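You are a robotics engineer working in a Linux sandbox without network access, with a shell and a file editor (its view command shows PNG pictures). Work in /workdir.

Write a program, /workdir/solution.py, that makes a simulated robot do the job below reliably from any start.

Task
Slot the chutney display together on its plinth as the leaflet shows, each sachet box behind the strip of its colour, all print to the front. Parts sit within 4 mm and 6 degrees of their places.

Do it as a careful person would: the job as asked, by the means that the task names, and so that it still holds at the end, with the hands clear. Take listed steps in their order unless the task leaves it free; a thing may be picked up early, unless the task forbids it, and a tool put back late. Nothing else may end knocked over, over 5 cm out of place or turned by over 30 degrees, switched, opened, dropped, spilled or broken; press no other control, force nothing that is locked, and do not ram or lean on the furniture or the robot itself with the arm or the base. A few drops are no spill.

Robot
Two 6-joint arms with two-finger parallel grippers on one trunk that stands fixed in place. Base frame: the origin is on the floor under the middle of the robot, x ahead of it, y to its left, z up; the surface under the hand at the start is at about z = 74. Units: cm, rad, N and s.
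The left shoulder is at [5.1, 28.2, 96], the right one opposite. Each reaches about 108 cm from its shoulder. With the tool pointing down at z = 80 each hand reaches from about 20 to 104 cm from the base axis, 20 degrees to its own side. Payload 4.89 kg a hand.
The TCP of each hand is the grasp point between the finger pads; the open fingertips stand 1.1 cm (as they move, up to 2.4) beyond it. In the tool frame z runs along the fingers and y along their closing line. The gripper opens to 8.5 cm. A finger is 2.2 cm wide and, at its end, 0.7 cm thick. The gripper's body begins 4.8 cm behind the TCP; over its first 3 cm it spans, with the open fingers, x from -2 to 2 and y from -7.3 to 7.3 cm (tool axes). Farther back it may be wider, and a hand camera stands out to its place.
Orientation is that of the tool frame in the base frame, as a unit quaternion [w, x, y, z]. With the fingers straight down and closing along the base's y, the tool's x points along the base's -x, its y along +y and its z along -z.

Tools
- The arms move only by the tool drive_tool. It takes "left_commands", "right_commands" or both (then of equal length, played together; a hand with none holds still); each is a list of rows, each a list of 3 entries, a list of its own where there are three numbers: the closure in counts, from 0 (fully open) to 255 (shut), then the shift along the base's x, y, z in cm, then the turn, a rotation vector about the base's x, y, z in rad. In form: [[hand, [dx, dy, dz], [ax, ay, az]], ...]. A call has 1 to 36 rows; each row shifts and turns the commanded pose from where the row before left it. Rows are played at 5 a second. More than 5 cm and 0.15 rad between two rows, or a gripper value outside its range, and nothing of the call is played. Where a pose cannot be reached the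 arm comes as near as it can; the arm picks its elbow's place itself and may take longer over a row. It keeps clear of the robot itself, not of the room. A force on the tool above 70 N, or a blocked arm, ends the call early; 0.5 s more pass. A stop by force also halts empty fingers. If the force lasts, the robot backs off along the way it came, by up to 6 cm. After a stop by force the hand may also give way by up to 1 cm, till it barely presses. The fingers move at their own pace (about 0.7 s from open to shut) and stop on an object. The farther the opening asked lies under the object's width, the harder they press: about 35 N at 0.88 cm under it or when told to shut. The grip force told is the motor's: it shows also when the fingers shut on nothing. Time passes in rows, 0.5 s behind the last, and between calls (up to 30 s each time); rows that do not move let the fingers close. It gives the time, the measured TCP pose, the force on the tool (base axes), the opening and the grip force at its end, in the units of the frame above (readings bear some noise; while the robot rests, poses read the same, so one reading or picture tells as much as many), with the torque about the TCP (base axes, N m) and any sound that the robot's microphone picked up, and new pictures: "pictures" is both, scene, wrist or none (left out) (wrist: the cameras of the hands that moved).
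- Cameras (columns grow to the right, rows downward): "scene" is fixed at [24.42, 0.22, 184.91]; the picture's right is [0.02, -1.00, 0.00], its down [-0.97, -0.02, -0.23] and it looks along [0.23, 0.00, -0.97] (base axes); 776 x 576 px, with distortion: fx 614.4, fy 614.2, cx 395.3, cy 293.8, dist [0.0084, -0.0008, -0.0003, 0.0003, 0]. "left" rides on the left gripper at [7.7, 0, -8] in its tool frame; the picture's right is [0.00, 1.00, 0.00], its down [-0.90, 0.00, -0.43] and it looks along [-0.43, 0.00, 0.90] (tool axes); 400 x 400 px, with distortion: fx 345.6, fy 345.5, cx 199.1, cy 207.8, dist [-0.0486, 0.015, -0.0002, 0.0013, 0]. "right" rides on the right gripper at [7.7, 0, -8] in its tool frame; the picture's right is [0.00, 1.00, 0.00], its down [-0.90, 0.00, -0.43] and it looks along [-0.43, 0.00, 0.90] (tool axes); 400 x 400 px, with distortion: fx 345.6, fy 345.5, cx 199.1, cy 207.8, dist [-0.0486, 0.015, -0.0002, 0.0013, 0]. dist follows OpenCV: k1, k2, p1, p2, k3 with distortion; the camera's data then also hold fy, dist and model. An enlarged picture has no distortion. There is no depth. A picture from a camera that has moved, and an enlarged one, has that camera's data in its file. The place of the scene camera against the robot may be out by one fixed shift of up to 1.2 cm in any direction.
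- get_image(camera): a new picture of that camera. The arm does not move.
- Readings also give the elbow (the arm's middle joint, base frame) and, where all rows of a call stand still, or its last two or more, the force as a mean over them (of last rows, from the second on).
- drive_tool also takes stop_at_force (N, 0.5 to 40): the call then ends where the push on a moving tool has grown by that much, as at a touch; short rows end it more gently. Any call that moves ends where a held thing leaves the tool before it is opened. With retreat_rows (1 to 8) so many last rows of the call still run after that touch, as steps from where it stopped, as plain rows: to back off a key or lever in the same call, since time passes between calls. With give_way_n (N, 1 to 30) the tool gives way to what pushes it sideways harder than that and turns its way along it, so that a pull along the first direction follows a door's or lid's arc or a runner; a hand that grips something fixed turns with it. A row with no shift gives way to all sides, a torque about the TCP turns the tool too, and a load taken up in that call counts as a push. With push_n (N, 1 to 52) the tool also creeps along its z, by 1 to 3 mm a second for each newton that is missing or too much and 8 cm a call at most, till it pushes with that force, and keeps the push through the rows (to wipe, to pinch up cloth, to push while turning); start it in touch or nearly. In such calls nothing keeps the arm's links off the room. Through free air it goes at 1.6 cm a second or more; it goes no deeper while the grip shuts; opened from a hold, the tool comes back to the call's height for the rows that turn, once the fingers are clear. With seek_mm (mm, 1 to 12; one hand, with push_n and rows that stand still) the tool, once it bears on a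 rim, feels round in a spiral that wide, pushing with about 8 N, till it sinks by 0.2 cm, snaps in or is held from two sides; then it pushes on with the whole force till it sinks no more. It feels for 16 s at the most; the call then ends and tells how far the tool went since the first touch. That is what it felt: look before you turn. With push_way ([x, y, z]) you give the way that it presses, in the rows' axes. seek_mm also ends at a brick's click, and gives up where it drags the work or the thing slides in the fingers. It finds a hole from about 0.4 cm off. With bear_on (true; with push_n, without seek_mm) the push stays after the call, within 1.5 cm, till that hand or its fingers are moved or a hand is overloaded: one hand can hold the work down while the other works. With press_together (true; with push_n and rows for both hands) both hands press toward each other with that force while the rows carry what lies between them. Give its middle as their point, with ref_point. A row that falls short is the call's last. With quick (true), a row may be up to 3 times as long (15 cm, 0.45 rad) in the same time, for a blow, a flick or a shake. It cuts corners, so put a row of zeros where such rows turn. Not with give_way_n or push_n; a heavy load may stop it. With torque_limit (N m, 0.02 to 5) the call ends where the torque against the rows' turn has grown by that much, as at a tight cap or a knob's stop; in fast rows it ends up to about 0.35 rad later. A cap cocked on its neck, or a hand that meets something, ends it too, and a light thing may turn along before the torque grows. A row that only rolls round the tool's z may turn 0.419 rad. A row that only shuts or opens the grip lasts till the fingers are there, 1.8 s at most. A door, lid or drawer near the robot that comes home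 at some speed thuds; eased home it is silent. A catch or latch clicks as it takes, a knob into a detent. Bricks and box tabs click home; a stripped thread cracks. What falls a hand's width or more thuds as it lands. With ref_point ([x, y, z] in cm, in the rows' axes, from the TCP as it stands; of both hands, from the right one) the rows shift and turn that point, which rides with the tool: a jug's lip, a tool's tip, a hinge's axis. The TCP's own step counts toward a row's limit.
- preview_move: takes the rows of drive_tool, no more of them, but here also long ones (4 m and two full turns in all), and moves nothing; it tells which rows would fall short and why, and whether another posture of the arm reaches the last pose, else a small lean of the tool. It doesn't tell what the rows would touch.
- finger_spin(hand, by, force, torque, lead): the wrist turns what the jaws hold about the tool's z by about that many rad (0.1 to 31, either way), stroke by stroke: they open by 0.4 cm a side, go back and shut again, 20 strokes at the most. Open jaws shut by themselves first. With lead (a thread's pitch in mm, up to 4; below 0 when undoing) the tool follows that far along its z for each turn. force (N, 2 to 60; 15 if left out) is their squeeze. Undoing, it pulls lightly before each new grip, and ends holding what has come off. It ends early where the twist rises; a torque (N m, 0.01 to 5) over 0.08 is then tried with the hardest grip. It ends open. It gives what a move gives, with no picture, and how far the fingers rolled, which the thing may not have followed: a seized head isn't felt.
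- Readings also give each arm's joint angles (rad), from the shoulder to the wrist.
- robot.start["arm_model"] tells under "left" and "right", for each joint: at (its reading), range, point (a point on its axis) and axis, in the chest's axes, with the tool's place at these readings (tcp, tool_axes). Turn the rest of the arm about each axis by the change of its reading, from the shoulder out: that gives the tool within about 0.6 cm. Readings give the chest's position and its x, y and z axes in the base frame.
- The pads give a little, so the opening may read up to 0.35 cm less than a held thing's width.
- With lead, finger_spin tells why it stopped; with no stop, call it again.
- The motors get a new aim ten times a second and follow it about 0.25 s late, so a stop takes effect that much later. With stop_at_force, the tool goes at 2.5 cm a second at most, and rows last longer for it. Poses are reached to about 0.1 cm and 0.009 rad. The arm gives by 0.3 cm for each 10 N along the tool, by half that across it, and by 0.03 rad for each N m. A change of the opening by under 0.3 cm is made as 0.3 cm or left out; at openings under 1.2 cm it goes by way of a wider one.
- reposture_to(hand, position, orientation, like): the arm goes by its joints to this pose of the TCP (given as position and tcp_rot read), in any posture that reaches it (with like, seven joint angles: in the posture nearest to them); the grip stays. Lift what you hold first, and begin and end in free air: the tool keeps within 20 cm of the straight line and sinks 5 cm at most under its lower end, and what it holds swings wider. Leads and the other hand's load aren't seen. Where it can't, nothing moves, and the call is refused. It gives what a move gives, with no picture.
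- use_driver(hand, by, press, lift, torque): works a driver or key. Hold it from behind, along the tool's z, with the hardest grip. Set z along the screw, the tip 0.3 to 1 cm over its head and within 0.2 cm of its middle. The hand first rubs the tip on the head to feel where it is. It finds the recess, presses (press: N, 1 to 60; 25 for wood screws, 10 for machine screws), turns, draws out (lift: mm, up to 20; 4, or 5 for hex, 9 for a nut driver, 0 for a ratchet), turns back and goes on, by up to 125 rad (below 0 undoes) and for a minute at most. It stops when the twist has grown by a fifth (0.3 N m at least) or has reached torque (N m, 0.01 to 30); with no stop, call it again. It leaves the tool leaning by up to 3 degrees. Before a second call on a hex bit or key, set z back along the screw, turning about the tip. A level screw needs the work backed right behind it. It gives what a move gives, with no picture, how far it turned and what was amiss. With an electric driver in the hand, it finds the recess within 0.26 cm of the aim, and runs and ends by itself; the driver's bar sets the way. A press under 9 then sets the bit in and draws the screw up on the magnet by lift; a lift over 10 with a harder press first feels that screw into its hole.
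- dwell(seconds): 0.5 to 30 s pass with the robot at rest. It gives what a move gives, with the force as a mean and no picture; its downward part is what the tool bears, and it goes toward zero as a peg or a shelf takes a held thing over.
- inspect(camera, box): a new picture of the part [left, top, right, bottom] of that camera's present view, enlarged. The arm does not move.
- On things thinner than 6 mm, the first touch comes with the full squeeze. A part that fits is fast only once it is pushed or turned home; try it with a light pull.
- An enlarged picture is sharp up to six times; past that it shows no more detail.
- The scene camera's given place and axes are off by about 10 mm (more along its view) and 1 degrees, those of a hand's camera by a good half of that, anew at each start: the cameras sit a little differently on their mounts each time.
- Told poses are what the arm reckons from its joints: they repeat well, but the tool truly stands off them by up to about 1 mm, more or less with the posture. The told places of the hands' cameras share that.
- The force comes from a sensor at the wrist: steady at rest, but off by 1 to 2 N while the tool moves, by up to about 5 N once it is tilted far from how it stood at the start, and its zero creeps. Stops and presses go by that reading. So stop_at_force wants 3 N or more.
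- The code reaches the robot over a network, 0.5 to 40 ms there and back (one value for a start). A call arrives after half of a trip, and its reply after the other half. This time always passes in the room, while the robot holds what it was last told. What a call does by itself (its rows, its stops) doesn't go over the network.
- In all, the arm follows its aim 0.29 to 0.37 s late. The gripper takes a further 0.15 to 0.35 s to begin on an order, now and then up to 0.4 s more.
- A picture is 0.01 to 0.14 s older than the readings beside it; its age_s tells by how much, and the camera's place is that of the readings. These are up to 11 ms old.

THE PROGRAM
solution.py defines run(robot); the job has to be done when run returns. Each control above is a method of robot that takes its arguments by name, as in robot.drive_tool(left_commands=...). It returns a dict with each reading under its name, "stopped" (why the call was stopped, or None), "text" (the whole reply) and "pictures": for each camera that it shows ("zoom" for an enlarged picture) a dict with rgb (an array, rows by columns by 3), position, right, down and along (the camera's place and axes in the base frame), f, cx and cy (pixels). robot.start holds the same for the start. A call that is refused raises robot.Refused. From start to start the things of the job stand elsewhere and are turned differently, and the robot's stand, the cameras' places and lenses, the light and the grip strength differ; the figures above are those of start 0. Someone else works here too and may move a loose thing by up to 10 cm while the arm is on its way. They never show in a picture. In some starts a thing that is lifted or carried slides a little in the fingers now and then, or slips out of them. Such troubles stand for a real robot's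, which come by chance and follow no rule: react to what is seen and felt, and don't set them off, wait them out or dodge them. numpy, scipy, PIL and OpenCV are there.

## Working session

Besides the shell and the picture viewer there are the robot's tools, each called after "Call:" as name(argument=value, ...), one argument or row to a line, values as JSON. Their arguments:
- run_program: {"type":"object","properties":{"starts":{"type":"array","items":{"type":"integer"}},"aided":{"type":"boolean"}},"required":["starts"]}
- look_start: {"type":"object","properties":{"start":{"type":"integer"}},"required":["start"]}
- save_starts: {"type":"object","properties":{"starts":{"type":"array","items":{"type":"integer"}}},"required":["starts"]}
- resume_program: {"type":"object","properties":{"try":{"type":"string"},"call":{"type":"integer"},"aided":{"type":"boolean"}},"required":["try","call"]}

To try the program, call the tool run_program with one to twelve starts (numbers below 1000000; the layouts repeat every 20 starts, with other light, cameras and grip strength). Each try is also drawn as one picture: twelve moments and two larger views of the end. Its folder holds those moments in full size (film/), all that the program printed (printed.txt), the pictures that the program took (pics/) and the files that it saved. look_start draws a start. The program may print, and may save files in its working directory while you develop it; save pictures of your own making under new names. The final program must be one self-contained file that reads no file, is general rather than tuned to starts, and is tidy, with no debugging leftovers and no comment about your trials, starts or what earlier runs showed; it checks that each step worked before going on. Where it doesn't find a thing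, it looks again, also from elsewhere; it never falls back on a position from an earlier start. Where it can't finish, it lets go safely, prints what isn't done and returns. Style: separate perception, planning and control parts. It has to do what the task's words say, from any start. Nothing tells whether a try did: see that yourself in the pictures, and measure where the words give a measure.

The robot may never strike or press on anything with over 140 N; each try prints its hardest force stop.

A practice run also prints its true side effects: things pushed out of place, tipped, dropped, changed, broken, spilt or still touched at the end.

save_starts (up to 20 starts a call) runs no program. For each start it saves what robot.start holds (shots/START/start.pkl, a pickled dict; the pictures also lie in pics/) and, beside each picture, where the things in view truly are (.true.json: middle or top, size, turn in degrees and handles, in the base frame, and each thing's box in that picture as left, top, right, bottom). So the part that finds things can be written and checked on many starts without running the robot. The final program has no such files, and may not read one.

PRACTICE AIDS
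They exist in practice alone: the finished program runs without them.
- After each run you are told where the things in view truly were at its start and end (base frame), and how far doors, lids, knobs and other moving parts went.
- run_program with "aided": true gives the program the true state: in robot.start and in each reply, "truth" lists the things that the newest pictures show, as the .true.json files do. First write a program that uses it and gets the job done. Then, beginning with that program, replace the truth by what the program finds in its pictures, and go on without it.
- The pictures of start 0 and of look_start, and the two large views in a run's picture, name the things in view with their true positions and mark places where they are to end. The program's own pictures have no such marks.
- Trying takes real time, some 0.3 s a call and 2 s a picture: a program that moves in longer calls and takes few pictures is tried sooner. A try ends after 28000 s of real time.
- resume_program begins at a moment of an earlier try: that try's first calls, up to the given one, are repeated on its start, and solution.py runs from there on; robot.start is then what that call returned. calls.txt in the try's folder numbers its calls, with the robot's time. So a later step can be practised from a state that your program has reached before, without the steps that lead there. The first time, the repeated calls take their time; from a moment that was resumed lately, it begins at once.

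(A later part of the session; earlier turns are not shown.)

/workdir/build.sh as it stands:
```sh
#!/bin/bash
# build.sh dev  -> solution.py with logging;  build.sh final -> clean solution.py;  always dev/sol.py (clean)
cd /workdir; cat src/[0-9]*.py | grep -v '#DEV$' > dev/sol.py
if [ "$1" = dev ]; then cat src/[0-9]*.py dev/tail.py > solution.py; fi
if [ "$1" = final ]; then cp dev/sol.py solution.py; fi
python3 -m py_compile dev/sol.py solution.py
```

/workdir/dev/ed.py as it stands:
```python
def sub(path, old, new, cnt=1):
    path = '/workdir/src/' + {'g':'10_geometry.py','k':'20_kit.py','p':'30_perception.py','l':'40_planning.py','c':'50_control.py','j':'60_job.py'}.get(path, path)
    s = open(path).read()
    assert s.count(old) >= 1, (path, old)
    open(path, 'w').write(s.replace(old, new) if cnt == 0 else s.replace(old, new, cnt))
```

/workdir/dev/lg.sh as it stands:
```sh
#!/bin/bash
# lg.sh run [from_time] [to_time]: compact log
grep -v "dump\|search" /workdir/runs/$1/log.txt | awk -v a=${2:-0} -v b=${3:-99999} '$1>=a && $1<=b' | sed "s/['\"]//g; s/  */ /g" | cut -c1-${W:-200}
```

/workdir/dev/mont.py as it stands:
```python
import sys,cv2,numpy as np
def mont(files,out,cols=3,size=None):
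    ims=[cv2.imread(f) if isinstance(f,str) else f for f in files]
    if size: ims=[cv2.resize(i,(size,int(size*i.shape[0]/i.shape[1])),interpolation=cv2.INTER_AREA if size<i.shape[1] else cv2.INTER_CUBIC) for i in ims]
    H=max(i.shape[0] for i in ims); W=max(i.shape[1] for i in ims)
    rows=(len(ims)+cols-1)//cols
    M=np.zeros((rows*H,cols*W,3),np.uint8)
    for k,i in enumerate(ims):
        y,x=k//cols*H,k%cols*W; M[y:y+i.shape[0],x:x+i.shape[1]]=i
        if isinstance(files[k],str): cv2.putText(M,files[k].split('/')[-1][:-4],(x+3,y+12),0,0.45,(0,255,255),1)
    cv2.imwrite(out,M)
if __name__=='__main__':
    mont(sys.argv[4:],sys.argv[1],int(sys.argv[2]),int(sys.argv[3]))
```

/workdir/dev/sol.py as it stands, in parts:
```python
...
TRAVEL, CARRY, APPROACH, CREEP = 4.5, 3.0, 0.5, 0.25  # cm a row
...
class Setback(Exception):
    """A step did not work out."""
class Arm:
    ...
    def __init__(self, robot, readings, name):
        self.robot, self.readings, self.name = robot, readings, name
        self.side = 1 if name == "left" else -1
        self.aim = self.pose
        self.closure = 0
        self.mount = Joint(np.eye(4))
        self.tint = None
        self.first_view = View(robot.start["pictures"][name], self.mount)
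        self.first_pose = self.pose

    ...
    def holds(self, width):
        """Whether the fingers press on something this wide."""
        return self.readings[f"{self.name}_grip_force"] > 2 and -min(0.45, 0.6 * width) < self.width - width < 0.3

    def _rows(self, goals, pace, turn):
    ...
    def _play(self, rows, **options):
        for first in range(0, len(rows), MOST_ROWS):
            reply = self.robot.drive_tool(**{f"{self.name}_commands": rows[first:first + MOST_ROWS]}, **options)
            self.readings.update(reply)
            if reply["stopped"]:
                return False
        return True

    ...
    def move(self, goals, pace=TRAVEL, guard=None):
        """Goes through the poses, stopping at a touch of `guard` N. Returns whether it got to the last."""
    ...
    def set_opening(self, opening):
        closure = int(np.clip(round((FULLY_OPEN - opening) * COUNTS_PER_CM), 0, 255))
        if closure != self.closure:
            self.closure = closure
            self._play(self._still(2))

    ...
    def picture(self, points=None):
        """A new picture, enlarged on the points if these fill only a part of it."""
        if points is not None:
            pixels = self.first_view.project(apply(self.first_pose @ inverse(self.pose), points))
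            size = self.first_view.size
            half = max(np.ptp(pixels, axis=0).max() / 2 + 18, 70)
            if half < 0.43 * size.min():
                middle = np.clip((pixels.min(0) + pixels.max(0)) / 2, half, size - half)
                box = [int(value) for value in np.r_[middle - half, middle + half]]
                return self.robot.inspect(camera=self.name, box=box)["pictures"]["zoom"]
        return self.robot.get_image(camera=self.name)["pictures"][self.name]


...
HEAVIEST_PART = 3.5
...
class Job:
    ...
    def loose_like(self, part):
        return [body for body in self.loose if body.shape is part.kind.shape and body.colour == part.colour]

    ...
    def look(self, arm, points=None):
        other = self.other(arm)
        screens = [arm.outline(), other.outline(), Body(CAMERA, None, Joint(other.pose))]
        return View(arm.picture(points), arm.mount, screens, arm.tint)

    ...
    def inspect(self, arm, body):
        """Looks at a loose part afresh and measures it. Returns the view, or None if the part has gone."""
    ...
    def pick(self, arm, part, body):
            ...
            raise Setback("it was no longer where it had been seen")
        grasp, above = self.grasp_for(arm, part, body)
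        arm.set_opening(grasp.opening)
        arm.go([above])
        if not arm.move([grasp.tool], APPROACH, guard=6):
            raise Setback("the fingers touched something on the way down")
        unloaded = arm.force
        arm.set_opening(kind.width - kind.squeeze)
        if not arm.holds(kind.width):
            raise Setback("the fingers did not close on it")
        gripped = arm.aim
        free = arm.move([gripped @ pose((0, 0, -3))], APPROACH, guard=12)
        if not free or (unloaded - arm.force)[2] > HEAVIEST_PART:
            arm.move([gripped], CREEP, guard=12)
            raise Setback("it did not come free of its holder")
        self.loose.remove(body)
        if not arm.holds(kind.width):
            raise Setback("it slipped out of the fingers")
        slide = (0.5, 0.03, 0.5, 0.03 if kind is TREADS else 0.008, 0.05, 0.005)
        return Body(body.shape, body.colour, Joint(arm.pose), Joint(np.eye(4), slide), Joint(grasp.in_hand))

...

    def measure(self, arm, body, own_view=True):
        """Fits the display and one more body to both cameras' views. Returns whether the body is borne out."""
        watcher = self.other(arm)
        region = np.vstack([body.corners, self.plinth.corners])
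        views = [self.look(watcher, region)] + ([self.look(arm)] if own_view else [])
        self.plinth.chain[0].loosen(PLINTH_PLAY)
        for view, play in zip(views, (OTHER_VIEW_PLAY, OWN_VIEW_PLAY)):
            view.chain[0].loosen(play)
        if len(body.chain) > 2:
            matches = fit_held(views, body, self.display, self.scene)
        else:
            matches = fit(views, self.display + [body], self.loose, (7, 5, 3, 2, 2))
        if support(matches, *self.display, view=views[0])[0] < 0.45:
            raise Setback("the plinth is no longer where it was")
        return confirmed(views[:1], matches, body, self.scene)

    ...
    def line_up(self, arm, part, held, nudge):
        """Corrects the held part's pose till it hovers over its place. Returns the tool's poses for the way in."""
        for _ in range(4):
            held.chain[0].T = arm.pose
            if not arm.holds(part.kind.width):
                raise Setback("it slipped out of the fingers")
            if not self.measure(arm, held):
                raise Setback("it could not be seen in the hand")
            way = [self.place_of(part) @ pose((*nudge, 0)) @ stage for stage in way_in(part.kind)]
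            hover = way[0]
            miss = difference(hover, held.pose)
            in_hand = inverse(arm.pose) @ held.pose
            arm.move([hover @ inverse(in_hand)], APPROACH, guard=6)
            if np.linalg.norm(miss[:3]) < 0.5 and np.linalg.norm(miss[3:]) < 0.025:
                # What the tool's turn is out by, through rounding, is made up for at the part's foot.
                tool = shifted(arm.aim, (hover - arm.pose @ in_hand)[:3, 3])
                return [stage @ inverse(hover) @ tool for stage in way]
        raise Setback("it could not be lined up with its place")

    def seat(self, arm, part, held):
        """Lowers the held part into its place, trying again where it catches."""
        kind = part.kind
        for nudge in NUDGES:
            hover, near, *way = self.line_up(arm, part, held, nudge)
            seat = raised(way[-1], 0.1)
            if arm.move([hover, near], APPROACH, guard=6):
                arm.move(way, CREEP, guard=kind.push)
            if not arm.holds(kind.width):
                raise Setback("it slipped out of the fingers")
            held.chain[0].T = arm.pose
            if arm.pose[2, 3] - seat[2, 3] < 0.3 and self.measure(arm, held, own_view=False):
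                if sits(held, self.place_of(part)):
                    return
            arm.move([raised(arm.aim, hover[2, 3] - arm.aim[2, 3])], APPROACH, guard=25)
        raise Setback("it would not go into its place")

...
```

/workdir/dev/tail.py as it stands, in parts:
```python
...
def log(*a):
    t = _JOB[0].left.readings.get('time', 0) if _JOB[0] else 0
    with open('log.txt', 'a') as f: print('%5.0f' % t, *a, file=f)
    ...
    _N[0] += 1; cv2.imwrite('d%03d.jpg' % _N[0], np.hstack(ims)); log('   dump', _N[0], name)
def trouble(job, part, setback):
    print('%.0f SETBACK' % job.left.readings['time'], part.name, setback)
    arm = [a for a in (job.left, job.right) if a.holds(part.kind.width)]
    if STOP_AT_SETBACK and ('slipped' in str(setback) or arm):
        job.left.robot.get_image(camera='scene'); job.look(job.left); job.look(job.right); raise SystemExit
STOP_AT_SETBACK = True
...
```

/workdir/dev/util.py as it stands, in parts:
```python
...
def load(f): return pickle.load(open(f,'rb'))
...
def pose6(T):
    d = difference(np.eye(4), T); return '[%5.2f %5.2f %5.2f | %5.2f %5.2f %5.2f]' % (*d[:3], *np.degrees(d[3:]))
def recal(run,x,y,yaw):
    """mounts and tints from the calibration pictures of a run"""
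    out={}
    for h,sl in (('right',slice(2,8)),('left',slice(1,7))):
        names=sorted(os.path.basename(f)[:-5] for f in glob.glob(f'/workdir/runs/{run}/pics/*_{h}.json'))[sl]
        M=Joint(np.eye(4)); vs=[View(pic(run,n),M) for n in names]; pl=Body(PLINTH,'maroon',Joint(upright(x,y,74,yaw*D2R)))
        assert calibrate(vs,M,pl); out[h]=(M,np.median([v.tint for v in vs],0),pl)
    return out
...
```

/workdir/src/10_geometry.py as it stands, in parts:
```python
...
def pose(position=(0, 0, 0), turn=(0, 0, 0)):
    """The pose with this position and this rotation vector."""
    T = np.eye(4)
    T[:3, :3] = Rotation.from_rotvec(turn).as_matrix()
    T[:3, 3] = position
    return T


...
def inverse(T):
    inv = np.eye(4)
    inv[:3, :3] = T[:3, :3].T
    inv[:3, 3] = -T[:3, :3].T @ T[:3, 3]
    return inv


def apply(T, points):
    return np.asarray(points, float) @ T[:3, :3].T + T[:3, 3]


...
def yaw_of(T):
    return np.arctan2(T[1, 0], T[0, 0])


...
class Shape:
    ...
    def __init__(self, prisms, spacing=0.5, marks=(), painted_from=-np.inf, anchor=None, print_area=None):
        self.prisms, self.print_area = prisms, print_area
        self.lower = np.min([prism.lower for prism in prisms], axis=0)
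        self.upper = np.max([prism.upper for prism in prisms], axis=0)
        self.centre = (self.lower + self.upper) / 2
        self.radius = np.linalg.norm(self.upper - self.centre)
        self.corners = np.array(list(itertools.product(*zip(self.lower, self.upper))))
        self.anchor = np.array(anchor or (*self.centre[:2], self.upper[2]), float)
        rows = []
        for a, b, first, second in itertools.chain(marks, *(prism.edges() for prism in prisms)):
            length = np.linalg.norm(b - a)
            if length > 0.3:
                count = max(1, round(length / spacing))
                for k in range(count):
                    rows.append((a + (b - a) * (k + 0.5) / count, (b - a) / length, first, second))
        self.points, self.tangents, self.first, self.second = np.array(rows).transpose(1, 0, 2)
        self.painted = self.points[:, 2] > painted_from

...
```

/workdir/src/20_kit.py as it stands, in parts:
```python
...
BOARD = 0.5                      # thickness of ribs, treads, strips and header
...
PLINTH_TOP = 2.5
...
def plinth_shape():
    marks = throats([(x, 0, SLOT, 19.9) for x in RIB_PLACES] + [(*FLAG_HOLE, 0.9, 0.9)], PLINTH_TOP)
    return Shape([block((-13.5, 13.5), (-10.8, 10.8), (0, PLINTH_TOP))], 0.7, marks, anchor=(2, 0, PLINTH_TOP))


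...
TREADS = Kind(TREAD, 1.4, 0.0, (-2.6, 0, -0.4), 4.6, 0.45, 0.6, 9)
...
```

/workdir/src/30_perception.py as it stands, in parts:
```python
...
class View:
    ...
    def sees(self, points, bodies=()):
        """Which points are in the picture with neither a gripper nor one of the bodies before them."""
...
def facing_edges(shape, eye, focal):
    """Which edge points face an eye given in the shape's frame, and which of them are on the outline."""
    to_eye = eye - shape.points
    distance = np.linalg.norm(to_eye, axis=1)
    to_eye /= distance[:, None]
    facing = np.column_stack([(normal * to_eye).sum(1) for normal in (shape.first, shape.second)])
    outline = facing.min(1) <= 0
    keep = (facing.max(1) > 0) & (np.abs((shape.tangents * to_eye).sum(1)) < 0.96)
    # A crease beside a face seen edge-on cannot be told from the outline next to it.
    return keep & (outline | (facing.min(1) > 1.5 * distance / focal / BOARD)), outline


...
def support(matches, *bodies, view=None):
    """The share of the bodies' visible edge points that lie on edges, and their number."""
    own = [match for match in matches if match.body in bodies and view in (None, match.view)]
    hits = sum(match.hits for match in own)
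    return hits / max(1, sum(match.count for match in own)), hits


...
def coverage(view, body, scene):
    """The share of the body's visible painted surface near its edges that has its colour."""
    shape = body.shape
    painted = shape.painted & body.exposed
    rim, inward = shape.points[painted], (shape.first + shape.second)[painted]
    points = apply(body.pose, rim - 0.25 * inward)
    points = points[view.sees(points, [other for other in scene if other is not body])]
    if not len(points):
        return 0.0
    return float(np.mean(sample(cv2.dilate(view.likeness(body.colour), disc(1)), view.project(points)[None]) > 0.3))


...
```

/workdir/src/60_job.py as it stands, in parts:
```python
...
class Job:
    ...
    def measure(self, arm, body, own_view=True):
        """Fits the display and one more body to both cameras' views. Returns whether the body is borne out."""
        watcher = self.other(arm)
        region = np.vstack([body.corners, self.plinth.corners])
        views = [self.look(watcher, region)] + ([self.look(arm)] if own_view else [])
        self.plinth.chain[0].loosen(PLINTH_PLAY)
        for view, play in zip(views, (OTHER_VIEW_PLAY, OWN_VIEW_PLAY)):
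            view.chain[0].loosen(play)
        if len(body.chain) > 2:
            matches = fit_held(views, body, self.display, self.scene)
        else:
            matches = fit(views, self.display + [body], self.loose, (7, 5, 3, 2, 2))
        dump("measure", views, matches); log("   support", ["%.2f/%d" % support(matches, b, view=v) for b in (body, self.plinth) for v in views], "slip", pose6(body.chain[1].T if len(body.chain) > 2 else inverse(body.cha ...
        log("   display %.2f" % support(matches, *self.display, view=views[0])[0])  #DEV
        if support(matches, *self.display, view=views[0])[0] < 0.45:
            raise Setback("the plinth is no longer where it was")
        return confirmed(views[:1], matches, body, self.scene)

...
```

```bash
cd /workdir && grep dump runs/017_start2/log.txt | awk '$1>=345' | tr '\n' ';' | sed 's/  */ /g'; echo; W=220 dev/lg.sh 017_start2 667 900 | tail -32
```

```text
 350 dump 30 measure; 356 dump 31 measure; 359 dump 32 measure; 364 dump 33 measure; 367 dump 34 measure; 373 dump 35 measure; 376 dump 36 measure; 382 dump 37 measure; 387 dump 38 measure; 396 dump 39 refit; 403 dump 40 refit; 420 dump 41 measure; 428 dump 42 measure; 432 dump 43 measure; 440 dump 44 refit; 446 dump 45 refit; 473 dump 46 refit; 480 dump 47 refit; 497 dump 48 measure; 504 dump 49 measure; 509 dump 50 measure; 520 dump 51 refit; 527 dump 52 refit; 544 dump 53 measure; 547 dump 54 measure; 556 dump 55 measure; 565 dump 56 measure; 570 dump 57 measure; 579 dump 58 refit; 586 dump 59 refit; 603 dump 60 measure; 612 dump 61 measure; 616 dump 62 measure; 626 dump 63 refit; 633 dump 64 refit; 656 dump 65 measure; 664 dump 66 measure; 667 dump 67 measure; 675 dump 68 measure; 680 dump 69 measure; 692 dump 70 refit; 698 dump 71 refit; 716 dump 72 refit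; 723 dump 73 refit; 740 dump 74 measure;
 667 hypotheses [0.64 0.68 0.67 0.67 0.39 0.32]
 667 support [0.72/83, 0.60/32, 0.25/29, 0.40/2] slip [ 0.02 0.00 0.07 | 0.17 1.27 -0.09] plinth [-0.04 0.19 -0.01 | -0.01 -0.00 0.03] view [-0.06 -0.08 -0.13 | 
 667 display 0.74
 667 line up green box [ 0.04 0.11 -0.24 | 0.03 -0.41 0.40] ribs [-0.02 0.02]
 675 lowered green box 0.09 [1.5, 1.1, 0.9] [-0.24, 0.22, 0.02]
 675 support [0.85/63, 0.31/37] slip [ 0.20 -0.01 0.28 | -0.32 1.33 -0.05] plinth [ 0.05 -0.15 0.04 | -0.00 -0.00 -0.02] view [-0.12 -0.10 -0.10 | 
 675 display 0.76
 675 seated? [ 0.02 0.21 -0.16 | -0.40 -0.22 -0.10]
 680 support [0.93/94, 1.00/72, 0.31/37, 0.29/2] slip [-0.12 0.01 0.05 | -0.27 -0.13 -0.33] plinth [-0.03 0.14 0.01 | -0.00 -0.00 0.05] view [-0.06 -0.05 -0.08 | -
 680 display 0.77
 680 PLACED green box [-0.09 -0.02 0.05 | -0.27 -0.13 -0.33]
 692 support [0.99/93/1.00]
 692 inspect purple [ 72.6 -31.98 76.71] yaw 90.2 tilt 0.0 True 1 1
 692 print (0.17539682539682538, np.False_)
 698 support [0.98/92/1.00, 0.97/70/1.00]
 698 grasp purple [ 72.51 -32. 76.76] yaw -89.9 tilt 0.1 opening 3.9 room 3.30 [90.07 0.05 -0.02]
 704 gripped 2.65 8.8 [0.8, 0.6, -0.2]
 706 right stopped: stopped in row 8 (right hand): the held thing left the tool; the comma [72.51, -32.01, 83.22] [1.0, 0.7, -0.1] 2.47
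 706 lifted False [-0.5 -0.3 0.1] 2.47
 709 right stopped: stopped in row 11 (right hand): the force on the tool changed by as mu [72.53, -32.0, 81.8] [0.9, 1.0, 3.4] 2.16
 709 SETBACK purple box it did not come free of its holder
 716 support [0.99/93/1.00]
 716 inspect purple [ 72.76 -31.99 76.69] yaw -89.3 tilt 0.0 True 1 1
 716 print (0.17222222222222222, np.True_)
 723 support [0.99/93/1.00, 0.97/64/1.00]
 723 grasp purple [ 72.64 -31.91 76.68] yaw -89.3 tilt 0.0 opening 3.9 room 3.25 [90.69 0.04 -0.03]
 729 gripped 2.65 9.2 [1.4, 1.1, 0.2]
 731 lifted True [-0.1 0. -2. ] 2.65
 740 hypotheses [0.62 0.66 0.66 0.68 0.66 0.65]
 740 support [0.74/86, 0.55/31, 0.43/40, 0.64/14] slip [ 0.23 0.01 0.23 | 1.16 -0.15 0.08] plinth [-0.04 0.04 -0.21 | -0.00 -0.00 0.08] view [-0.12 -0.17 -0.09 | 
 740 display 0.71
 740 SETBACK purple box it could not be seen in the hand
```

View /workdir/runs/017_start2/d065.jpg

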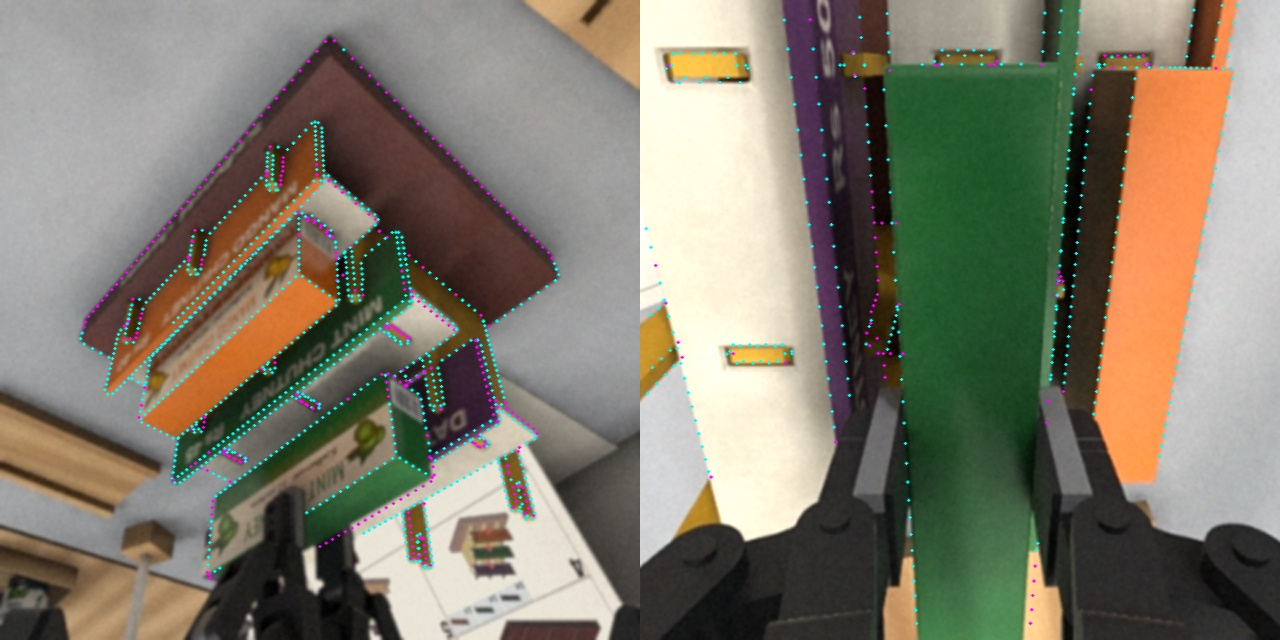

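View /workdir/runs/017_start2/d031.jpg

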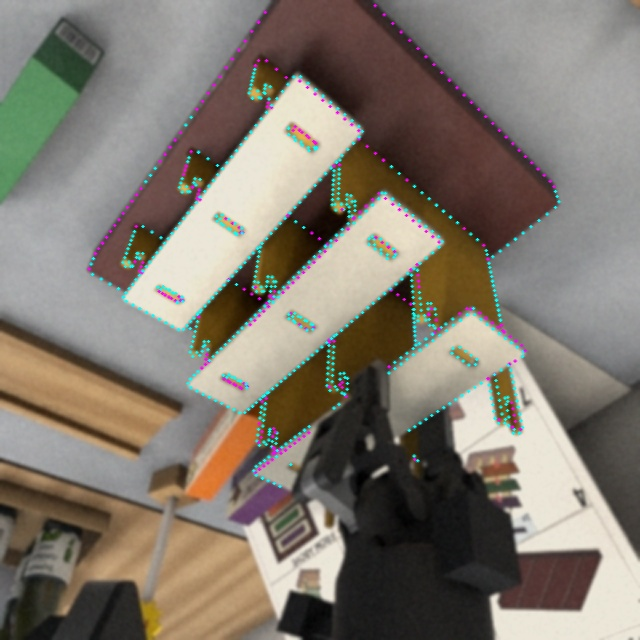

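```bash
cd /workdir && ls runs/017_start2/pics | grep -v json | tr '\n' ' ' | cut -c1-2500; grep -n "calibrated" runs/017_start2/log.txt; python3 -c "
import cv2
a=cv2.imread('runs/017_start2/d031.jpg'); b=cv2.resize(a[0:260,330:590],None,fx=3,fy=3,interpolation=cv2.INTER_CUBIC); c=cv2.resize(a[40:300,60:320],None,fx=3,fy=3,interpolation=cv2.INTER_CUBIC)
import numpy as np; cv2.imwrite('/tmp/z.png',np.hstack([b,c]))"
```

```text
000_left.png 000_right.png 000_scene.png 010_right.png 013_right.png 017_right.png 020_right.png 024_right.png 027_right.png 031_right.png 036_left.png 040_left.png 043_left.png 047_left.png 050_left.png 054_left.png 060_right.png 065_right.png 070_left.png 075_right.png 079_left.png 086_zoom.png 092_left.png 103_right.png 104_left.png 109_right.png 113_right.png 114_left.png 121_zoom.png 127_left.png 138_right.png 139_left.png 143_zoom.png 147_zoom.png 148_left.png 155_zoom.png 161_left.png 171_zoom.png 172_left.png 177_zoom.png 180_zoom.png 181_left.png 188_zoom.png 193_right.png 204_zoom.png 205_right.png 209_zoom.png 212_zoom.png 213_right.png 221_zoom.png 226_right.png 237_zoom.png 238_right.png 242_zoom.png 245_zoom.png 246_right.png 254_zoom.png 259_right.png 269_zoom.png 270_right.png 274_zoom.png 276_zoom.png 277_right.png 282_zoom.png 284_zoom.png 285_right.png 289_zoom.png 291_zoom.png 292_right.png 297_zoom.png 300_zoom.png 301_right.png 307_zoom.png 313_left.png 322_zoom.png 323_left.png 328_zoom.png 331_zoom.png 332_left.png 336_zoom.png 341_left.png 357_zoom.png 363_left.png 372_zoom.png 373_left.png 378_zoom.png 381_zoom.png 382_left.png 389_zoom.png 394_left.png 404_right.png 405_left.png 407_right.png 408_left.png 413_right.png 414_left.png 419_zoom.png 422_zoom.png 423_left.png 429_zoom.png 434_right.png 444_zoom.png 445_right.png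 449_zoom.png 452_zoom.png 453_right.png 459_zoom.png 464_right.png 476_zoom.png 477_right.png 481_zoom.png 483_zoom.png 484_right.png 488_zoom.png 491_zoom.png 492_right.png 500_zoom.png 505_right.png 515_zoom.png 520_right.png 530_left.png 531_right.png 532_scene.png 533_left.png 534_right.png 
4:   28 calibrated right True [-0.04  0.32 -0.3  -0.01 -0.01  0.  ] maroon [60.36 -5.76 75.31] yaw -95.9 tilt 0.0
8:   53 calibrated left True [-0.57 -0.57  0.4  -0.    0.    0.  ] maroon [60.36 -5.85 75.21] yaw -95.9 tilt 0.0
```

View /tmp/z.png

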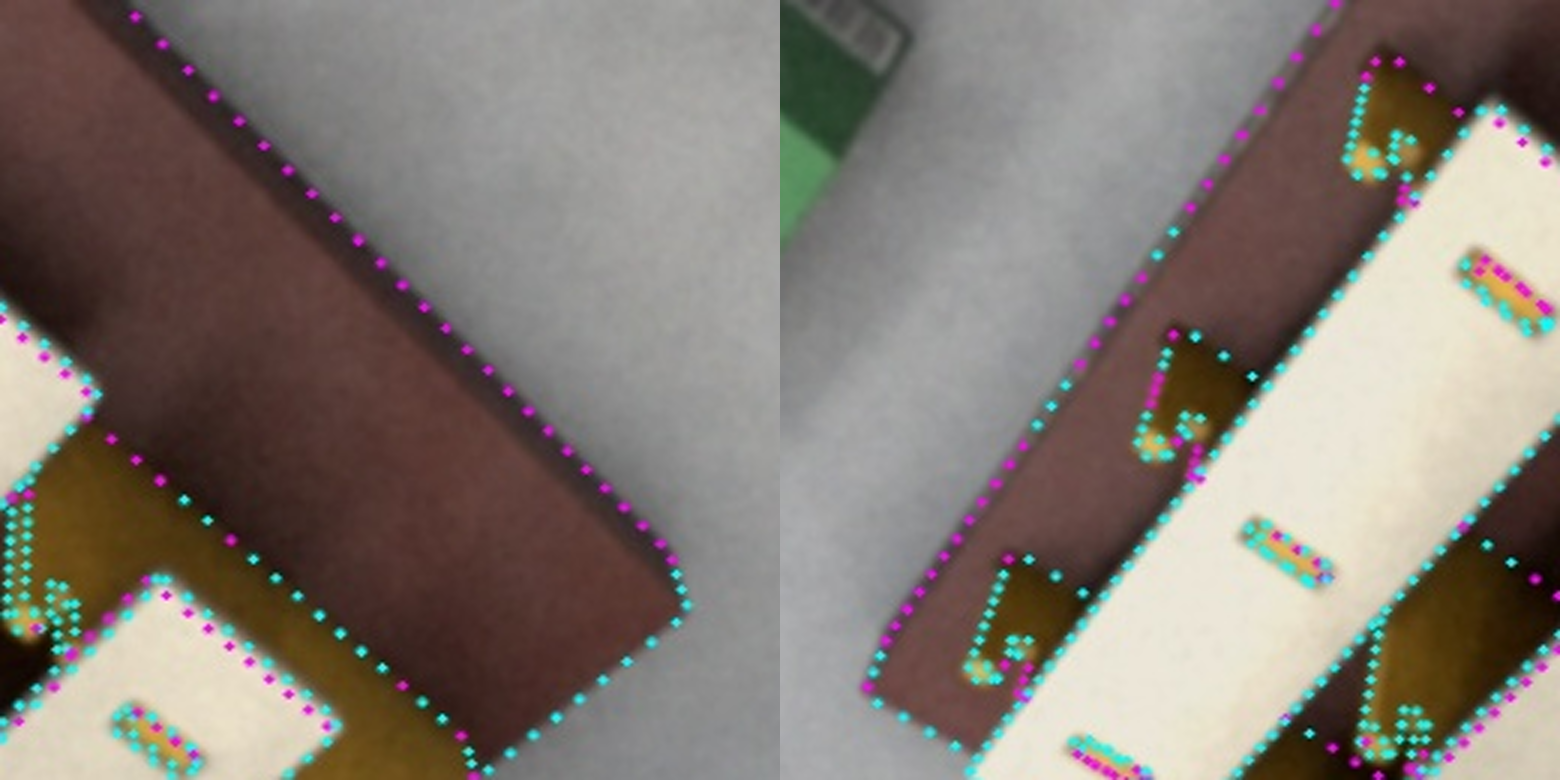

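```bash
cd /workdir && python3 - <<'E'
import json,glob
f=sorted(glob.glob('shots/2/pics/*scene*.true.json'))[0]
d=json.load(open(f))
print(type(d)); 
L=d if isinstance(d,list) else d.get('things',d)
for t in (L if isinstance(L,list) else L.items()): print(str(t)[:260])
E
```

```text
<class 'dict'>
{'name': 'display plinth', 'centre': [60.4, -5.7, 75.2], 'size': [27.0, 21.6, 2.5], 'yaw': -96.0, 'tilt': 0, 'foot_top_z': [74.0, 76.5], 'box': [290, 294, 430, 391]}
{'name': 'stepped rib', 'centre': [69.8, 29.0, 84.0], 'size': [19.8, 0.5, 18.9], 'yaw': -85.0, 'tilt': 0, 'foot_top_z': [74.6, 93.5], 'box': [316, 217, 326, 279]}
{'name': 'stepped rib', 'centre': [74.7, 29.5, 84.0], 'size': [19.8, 0.5, 18.9], 'yaw': -85.0, 'tilt': 0, 'foot_top_z': [74.6, 93.5], 'box': [314, 209, 336, 223]}
{'name': 'stepped rib', 'centre': [79.7, 29.9, 84.0], 'size': [19.8, 0.5, 18.9], 'yaw': -85.0, 'tilt': 0, 'foot_top_z': [74.6, 93.5], 'box': [313, 203, 346, 223]}
{'name': 'display tread', 'centre': [41.3, -34.5, 75.6], 'size': [20.0, 4.6, 0.5], 'yaw': -94.0, 'tilt': 0, 'foot_top_z': [75.4, 75.9], 'box': [346, 408, 427, 476]}
{'name': 'orange front strip', 'centre': [54.8, 27.5, 77.6], 'size': [21.0, 0.5, 6.0], 'yaw': -85.0, 'tilt': 0, 'foot_top_z': [74.6, 80.6], 'box': [250, 281, 286, 305]}
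{'name': 'mango sachet box', 'centre': [66.1, -29.8, 76.8], 'size': [15.0, 2.8, 5.6], 'yaw': -85.0, 'tilt': 0, 'foot_top_z': [74.0, 79.6], 'box': [422, 344, 485, 397]}
{'name': 'display tread', 'centre': [49.6, -35.1, 75.6], 'size': [20.0, 4.6, 0.5], 'yaw': -94.0, 'tilt': 0, 'foot_top_z': [75.4, 75.9], 'box': [377, 392, 458, 455]}
{'name': 'green front strip', 'centre': [59.8, 28.0, 77.6], 'size': [21.0, 0.5, 6.0], 'yaw': -85.0, 'tilt': 0, 'foot_top_z': [74.6, 80.6], 'box': [270, 277, 299, 296]}
{'name': 'mint sachet box', 'centre': [41.2, -10.4, 76.8], 'size': [15.0, 2.8, 5.6], 'yaw': 79.0, 'tilt': 0, 'foot_top_z': [74.0, 79.6], 'box': [286, 350, 331, 412]}
{'name': 'display tread', 'centre': [57.9, -35.7, 75.6], 'size': [20.0, 4.6, 0.5], 'yaw': -94.0, 'tilt': 0, 'foot_top_z': [75.4, 75.9], 'box': [407, 376, 488, 435]}
{'name': 'purple front strip', 'centre': [49.8, 27.1, 77.6], 'size': [21.0, 0.5, 6.0], 'yaw': -85.0, 'tilt': 0, 'foot_top_z': [74.6, 80.6], 'box': [221, 286, 271, 313]}
{'name': 'date sachet box', 'centre': [72.5, -32.0, 76.8], 'size': [15.0, 2.8, 5.6], 'yaw': -90.0, 'tilt': 0, 'foot_top_z': [74.0, 79.6], 'box': [449, 335, 509, 388]}
{'name': 'red header board', 'centre': [64.8, 28.5, 81.1], 'size': [21.0, 0.5, 13.0], 'yaw': -85.0, 'tilt': 0, 'foot_top_z': [74.6, 87.6], 'box': [295, 277, 314, 288]}
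{'name': 'star flag', 'centre': [65.6, -42.7, 85.2], 'size': [6.8, 1.1, 21.4], 'yaw': -115.0, 'tilt': 3, 'foot_top_z': [74.5, 95.9], 'box': [490, 324, 507, 399]}
{'name': 'tread rest', 'centre': [49.6, -35.1, 74.7], 'size': [10.2, 23.0, 1.4], 'yaw': -94.0, 'tilt': 0, 'foot_top_z': [74.0, 75.4], 'box': [358, 387, 474, 468]}
```

```bash
cd /workdir && python3 - <<'E'
import sys; sys.path.insert(0,'dev')
from ed import sub
sub('g',"""        self.radius = np.linalg.norm(self.upper - self.centre)
""","""        self.radius = np.linalg.norm(self.upper - self.centre)
        self.thickness = min((prism.upper - prism.lower).min() for prism in prisms)
""")
sub('p',"focal / BOARD)), outline","focal / shape.thickness)), outline")
sub('k',"""(0, PLINTH_TOP))], 0.7, marks, anchor=(2, 0, PLINTH_TOP))""","""(0, PLINTH_TOP))], 0.7, marks,
                 painted_from=2.0, anchor=(2, 0, PLINTH_TOP))""")
sub('p','''    shape = body.shape
    painted = shape.painted & body.exposed
    rim, inward = shape.points[painted], (shape.first + shape.second)[painted]
    points = apply(body.pose, rim - 0.25 * inward)
    points = points[view.sees(points, [other for other in scene if other is not body])]
''','''    shape = body.shape
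    rim, normals = np.vstack([shape.points] * 2), np.vstack([shape.first, shape.second])
    points = rim - 0.25 * np.vstack([shape.second, shape.first])
    facing = ((apply(inverse(body.pose), view.eye) - points) * normals).sum(1) > 0
    points = apply(body.pose, points[facing & (points[:, 2] > shape.painted_from) & np.tile(body.exposed, 2)])
    points = points[view.sees(points, set(scene) | {body})]
''')
sub('g',"self.prisms, self.print_area = prisms, print_area","self.prisms, self.painted_from, self.print_area = prisms, painted_from, print_area")
sub('j','''    def measure(self, arm, body, own_view=True):''','''    def measure(self, arm, body):''')
sub('j','''views = [self.look(watcher, region)] + ([self.look(arm)] if own_view else [])''','''views = [self.look(watcher, region), self.look(arm)]''')
sub('j','self.measure(arm, held, own_view=False)','self.measure(arm, held)')
sub('j','''        log("   display %.2f" % support(matches, *self.display, view=views[0])[0])  #DEV
''','''        log("   display %.2f" % support(matches, *self.display, view=views[0])[0], "cover %.2f" % coverage(views[0], body, self.scene), truth_error(self, body))  #DEV
''')
sub('j','''        if not free or (unloaded - arm.force)[2] > HEAVIEST_PART:
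            arm.move([gripped], CREEP, guard=12)
            raise Setback("it did not come free of its holder")
        self.loose.remove(body)
        if not arm.holds(kind.width):
            raise Setback("it slipped out of the fingers")
        slide = (0.5, 0.03, 0.5, 0.03 if kind is TREADS else 0.008, 0.05, 0.005)
''','''        if not arm.holds(kind.width):
            raise Setback("it slipped out of the fingers")
        if not free or (unloaded - arm.force)[2] > HEAVIEST_PART:
            arm.move([gripped], CREEP, guard=12)
            raise Setback("it did not come free of its holder")
        self.loose.remove(body)
        slide = (0.5, 0.015, 0.5, 0.03 if kind is TREADS else 0.006, 0.05, 0.005)
''')
sub('c','''        self.closure = 0
''','''        self.closure = 0
        self.lost_hold = False
''')
sub('c','''        return self.readings[f"{self.name}_grip_force"] > 2 and -min(0.45, 0.6 * width) < self.width - width < 0.3
''','''        pressing = self.readings[f"{self.name}_grip_force"] > 2 and not self.lost_hold
        return pressing and -min(0.3, 0.6 * width) < self.width - width < 0.3
''')
sub('c','''            if reply["stopped"]:
''','''            if reply["stopped"]:
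                self.lost_hold |= "left the tool" in reply["stopped"]
''')
sub('c','''            self.closure = closure
''','''            self.closure, self.lost_hold = closure, False
''')
sub('c','''                return self.robot.inspect(camera=self.name, box=box)["pictures"]["zoom"]
''','''                return truth_note(self.robot.inspect(camera=self.name, box=box))["pictures"]["zoom"]  #DEV
                return self.robot.inspect(camera=self.name, box=box)["pictures"]["zoom"]
        return truth_note(self.robot.get_image(camera=self.name))["pictures"][self.name]  #DEV
''')
s=open('dev/tail.py').read()
s=s.replace("def trouble(","""_TRUTH = {}
def truth_note(reply):
    t = reply.get('truth')
    if t:
        L = t.get('things', t) if isinstance(t, dict) else t
        for th in L:
            if isinstance(th, dict) and 'centre' in th: _TRUTH.setdefault(reply.get('time', 0), []).append(th)
        for k in sorted(_TRUTH)[:-2]: del _TRUTH[k]
    return reply
def truth_error(job, body):
    L = [t for k in _TRUTH for t in _TRUTH[k]]
    if not L: return ''
    out = []
    for b in (body, job.plinth):
        t = min(L, key=lambda t: np.linalg.norm(np.array(t['centre']) - b.centre) + np.abs(np.array(t['size']) - (b.shape.upper - b.shape.lower)).sum())
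        out.append((b.centre - t['centre'], (np.degrees(yaw_of(b.pose)) - t['yaw'] + 90) % 180 - 90, t.get('tilt')))
    R = job.plinth.pose[:3, :3].T
    return 'ERR rel %s yaw %.1f tilt %s plinth %s' % (R @ (out[0][0] - out[1][0]), out[0][1] - out[1][1], out[0][2], out[1][0])
def trouble(""")
s=s.replace("if STOP_AT_SETBACK and ('slipped' in str(setback) or arm):","if STOP_AT_SETBACK and (arm or ('slipped' in str(setback) and not job.loose_like(part))):")
open('dev/tail.py','w').write(s)
E
./build.sh dev && cat > dev/tcal.py <<'E'
from util import *
import sys
for run,x,y,yaw in (('017_start2',60.4,-5.7,-96),):
    o=recal(run,x+0.5,y-0.5,yaw+1)
    for h in o: print(run,h,pose6(o[h][0].T),o[h][2].centre,np.degrees(yaw_of(o[h][2].pose)))
E
cd dev && python3 tcal.py; grep -h calibrated ../runs/017_start*/log.txt
```

```text
017_start2 right [-0.04  0.31 -0.30 | -0.38 -0.61  0.26] [60.36 -5.76 75.31] -95.90929947040776
017_start2 left [-0.57 -0.56  0.40 | -0.25  0.08  0.16] [60.36 -5.85 75.22] -95.84963489766872
   27 calibrated right True [-0.1  -0.06  2.03 -0.01 -0.01  0.01] maroon [53.84  3.97 75.31] yaw -90.8 tilt 0.0
   52 calibrated left True [0.2  0.46 1.35 0.01 0.   0.01] maroon [53.75  3.95 75.17] yaw -90.9 tilt 0.0
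   28 calibrated right True [ 0.17 -0.48 -1.12 -0.01  0.    0.01] maroon [58.76 -7.19 75.35] yaw -89.4 tilt 0.0
   54 calibrated left True [ 0.19  0.4   0.84 -0.01 -0.01 -0.  ] maroon [58.7  -7.21 75.15] yaw -89.6 tilt 0.0
   28 calibrated right True [-0.04  0.32 -0.3  -0.01 -0.01  0.  ] maroon [60.36 -5.76 75.31] yaw -95.9 tilt 0.0
   53 calibrated left True [-0.57 -0.57  0.4  -0.    0.    0.  ] maroon [60.36 -5.85 75.21] yaw -95.9 tilt 0.0
```

Call:
run_program(
  starts=[2,0],
  aided=true,
)

```text
start 2: the program ran to its end; ended at 807 s after 530 calls; force stops 0; side effects: none; picture: runs/018_start2/film.png
truly, at the start (base frame, cm): display plinth middle [60.4, -5.7, 75.2], turned -96.0 degrees; stepped rib middle [69.8, 29.0, 84.0], turned -85.0 degrees; stepped rib middle [74.7, 29.5, 84.0], turned -85.0 degrees; stepped rib middle [79.7, 29.9, 84.0], turned -85.0 degrees; display tread middle [41.3, -34.5, 75.6], turned -94.0 degrees; orange front strip middle [54.8, 27.5, 77.6], turned -85.0 degrees; mango sachet box middle [66.1, -29.8, 76.8], turned -85.0 degrees; display tread middle [49.6, -35.1, 75.6], turned -94.0 degrees; green front strip middle [59.8, 28.0, 77.6], turned -85.0 degrees; mint sachet box middle [41.2, -10.4, 76.8], turned 79.0 degrees; display tread middle [57.9, -35.7, 75.6], turned -94.0 degrees; purple front strip middle [49.8, 27.1, 77.6], turned -85.0 degrees; date sachet box middle [72.5, -32.0, 76.8], turned -90.0 degrees; red header board middle [64.8, 28.5, 81.1], turned -85.0 degrees; star flag middle [65.6, -42.7, 85.2], turned -115.0 degrees; tread rest middle [49.6, -35.1, 74.7], turned -94.0 degrees
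truly, at the end (base frame, cm): display plinth middle [60.4, -5.7, 75.2], turned -96.0 degrees; stepped rib middle [61.1, 1.7, 83.9], turned -6.0 degrees; stepped rib middle [60.4, -5.7, 83.9], turned -6.0 degrees; stepped rib middle [59.6, -13.2, 83.9], turned -6.0 degrees; display tread middle [54.2, -5.1, 80.6], turned 84.0 degrees; orange front strip middle [51.4, -4.8, 79.8], turned -96.0 degrees; mango sachet box middle [54.2, -5.0, 83.7], turned -95.0 degrees; display tread middle [60.1, -5.7, 85.1], turned 84.0 degrees; green front strip middle [57.4, -5.5, 84.3], turned -96.0 degrees; mint sachet box middle [60.1, -5.8, 88.2], turned -96.0 degrees; display tread middle [66.1, -6.4, 89.6], turned 84.0 degrees; purple front strip middle [63.3, -6.0, 88.8], turned -96.0 degrees; date sachet box middle [66.2, -6.4, 96.3], turned -95.0 degrees; red header board middle [69.8, 29.1, 81.1], turned -84.0 degrees; star flag middle [65.6, -42.7, 85.2], turned -115.0 degrees; leaflet middle [85.1, -24.6, 87.3], turned -91.0 degrees
807 SETBACK purple box it would not go into its place

start 0: the program ran to its end; ended at 618 s after 425 calls; force stops 0; side effects: none; picture: runs/018_start0/film.png
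truly, at the start (base frame, cm): display plinth middle [53.8, 4.0, 75.2], turned -91.0 degrees; stepped rib middle [62.3, 39.2, 84.0], turned -80.0 degrees; stepped rib middle [67.2, 40.1, 84.0], turned -80.0 degrees; stepped rib middle [72.1, 40.9, 84.0], turned -80.0 degrees; display tread middle [36.8, -25.5, 75.6], turned -93.0 degrees; orange front strip middle [47.5, 36.5, 77.6], turned -80.0 degrees; mango sachet box middle [63.1, -20.5, 76.8], turned -91.0 degrees; display tread middle [45.1, -25.8, 75.6], turned -93.0 degrees; green front strip middle [52.4, 37.4, 77.6], turned -80.0 degrees; mint sachet box middle [38.5, 1.6, 76.8], turned -94.0 degrees; display tread middle [53.3, -26.2, 75.6], turned -93.0 degrees; purple front strip middle [42.6, 35.6, 77.6], turned -80.0 degrees; date sachet box middle [67.5, -22.0, 76.8], turned -90.0 degrees; red header board middle [57.3, 38.3, 81.1], turned -80.0 degrees; star flag middle [60.8, -35.6, 85.2], turned -88.0 degrees; leaflet middle [79.4, -18.0, 87.3], turned -90.0 degrees
truly, at the end (base frame, cm): display plinth middle [53.8, 4.0, 75.2], turned -91.0 degrees; stepped rib middle [54.0, 11.5, 83.9], turned -1.0 degrees; stepped rib middle [53.9, 4.0, 83.9], turned -1.0 degrees; stepped rib middle [53.8, -3.5, 83.9], turned -1.0 degrees; display tread middle [47.6, 4.1, 80.6], turned -91.0 degrees; orange front strip middle [44.9, 4.1, 79.8], turned -91.0 degrees; mango sachet box middle [47.4, 4.1, 87.5], turned -91.0 degrees; display tread middle [53.6, 4.1, 85.1], turned -91.0 degrees; green front strip middle [50.9, 4.1, 84.3], turned -91.0 degrees; mint sachet box middle [38.5, 1.6, 76.8], turned -94.0 degrees; display tread middle [59.5, 4.0, 89.6], turned 89.0 degrees; purple front strip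 middle [56.9, 4.0, 88.8], turned -91.0 degrees; date sachet box middle [67.5, -22.0, 76.8], turned -90.0 degrees; red header board middle [62.1, 39.1, 81.1], turned -80.0 degrees; star flag middle [60.8, -35.6, 85.2], turned -88.0 degrees; tread rest middle [45.1, -25.8, 74.7], turned -93.0 degrees
458 SETBACK green strip no grasp of it has room and is in reach
616 SETBACK orange box it could not be seen in the hand
```

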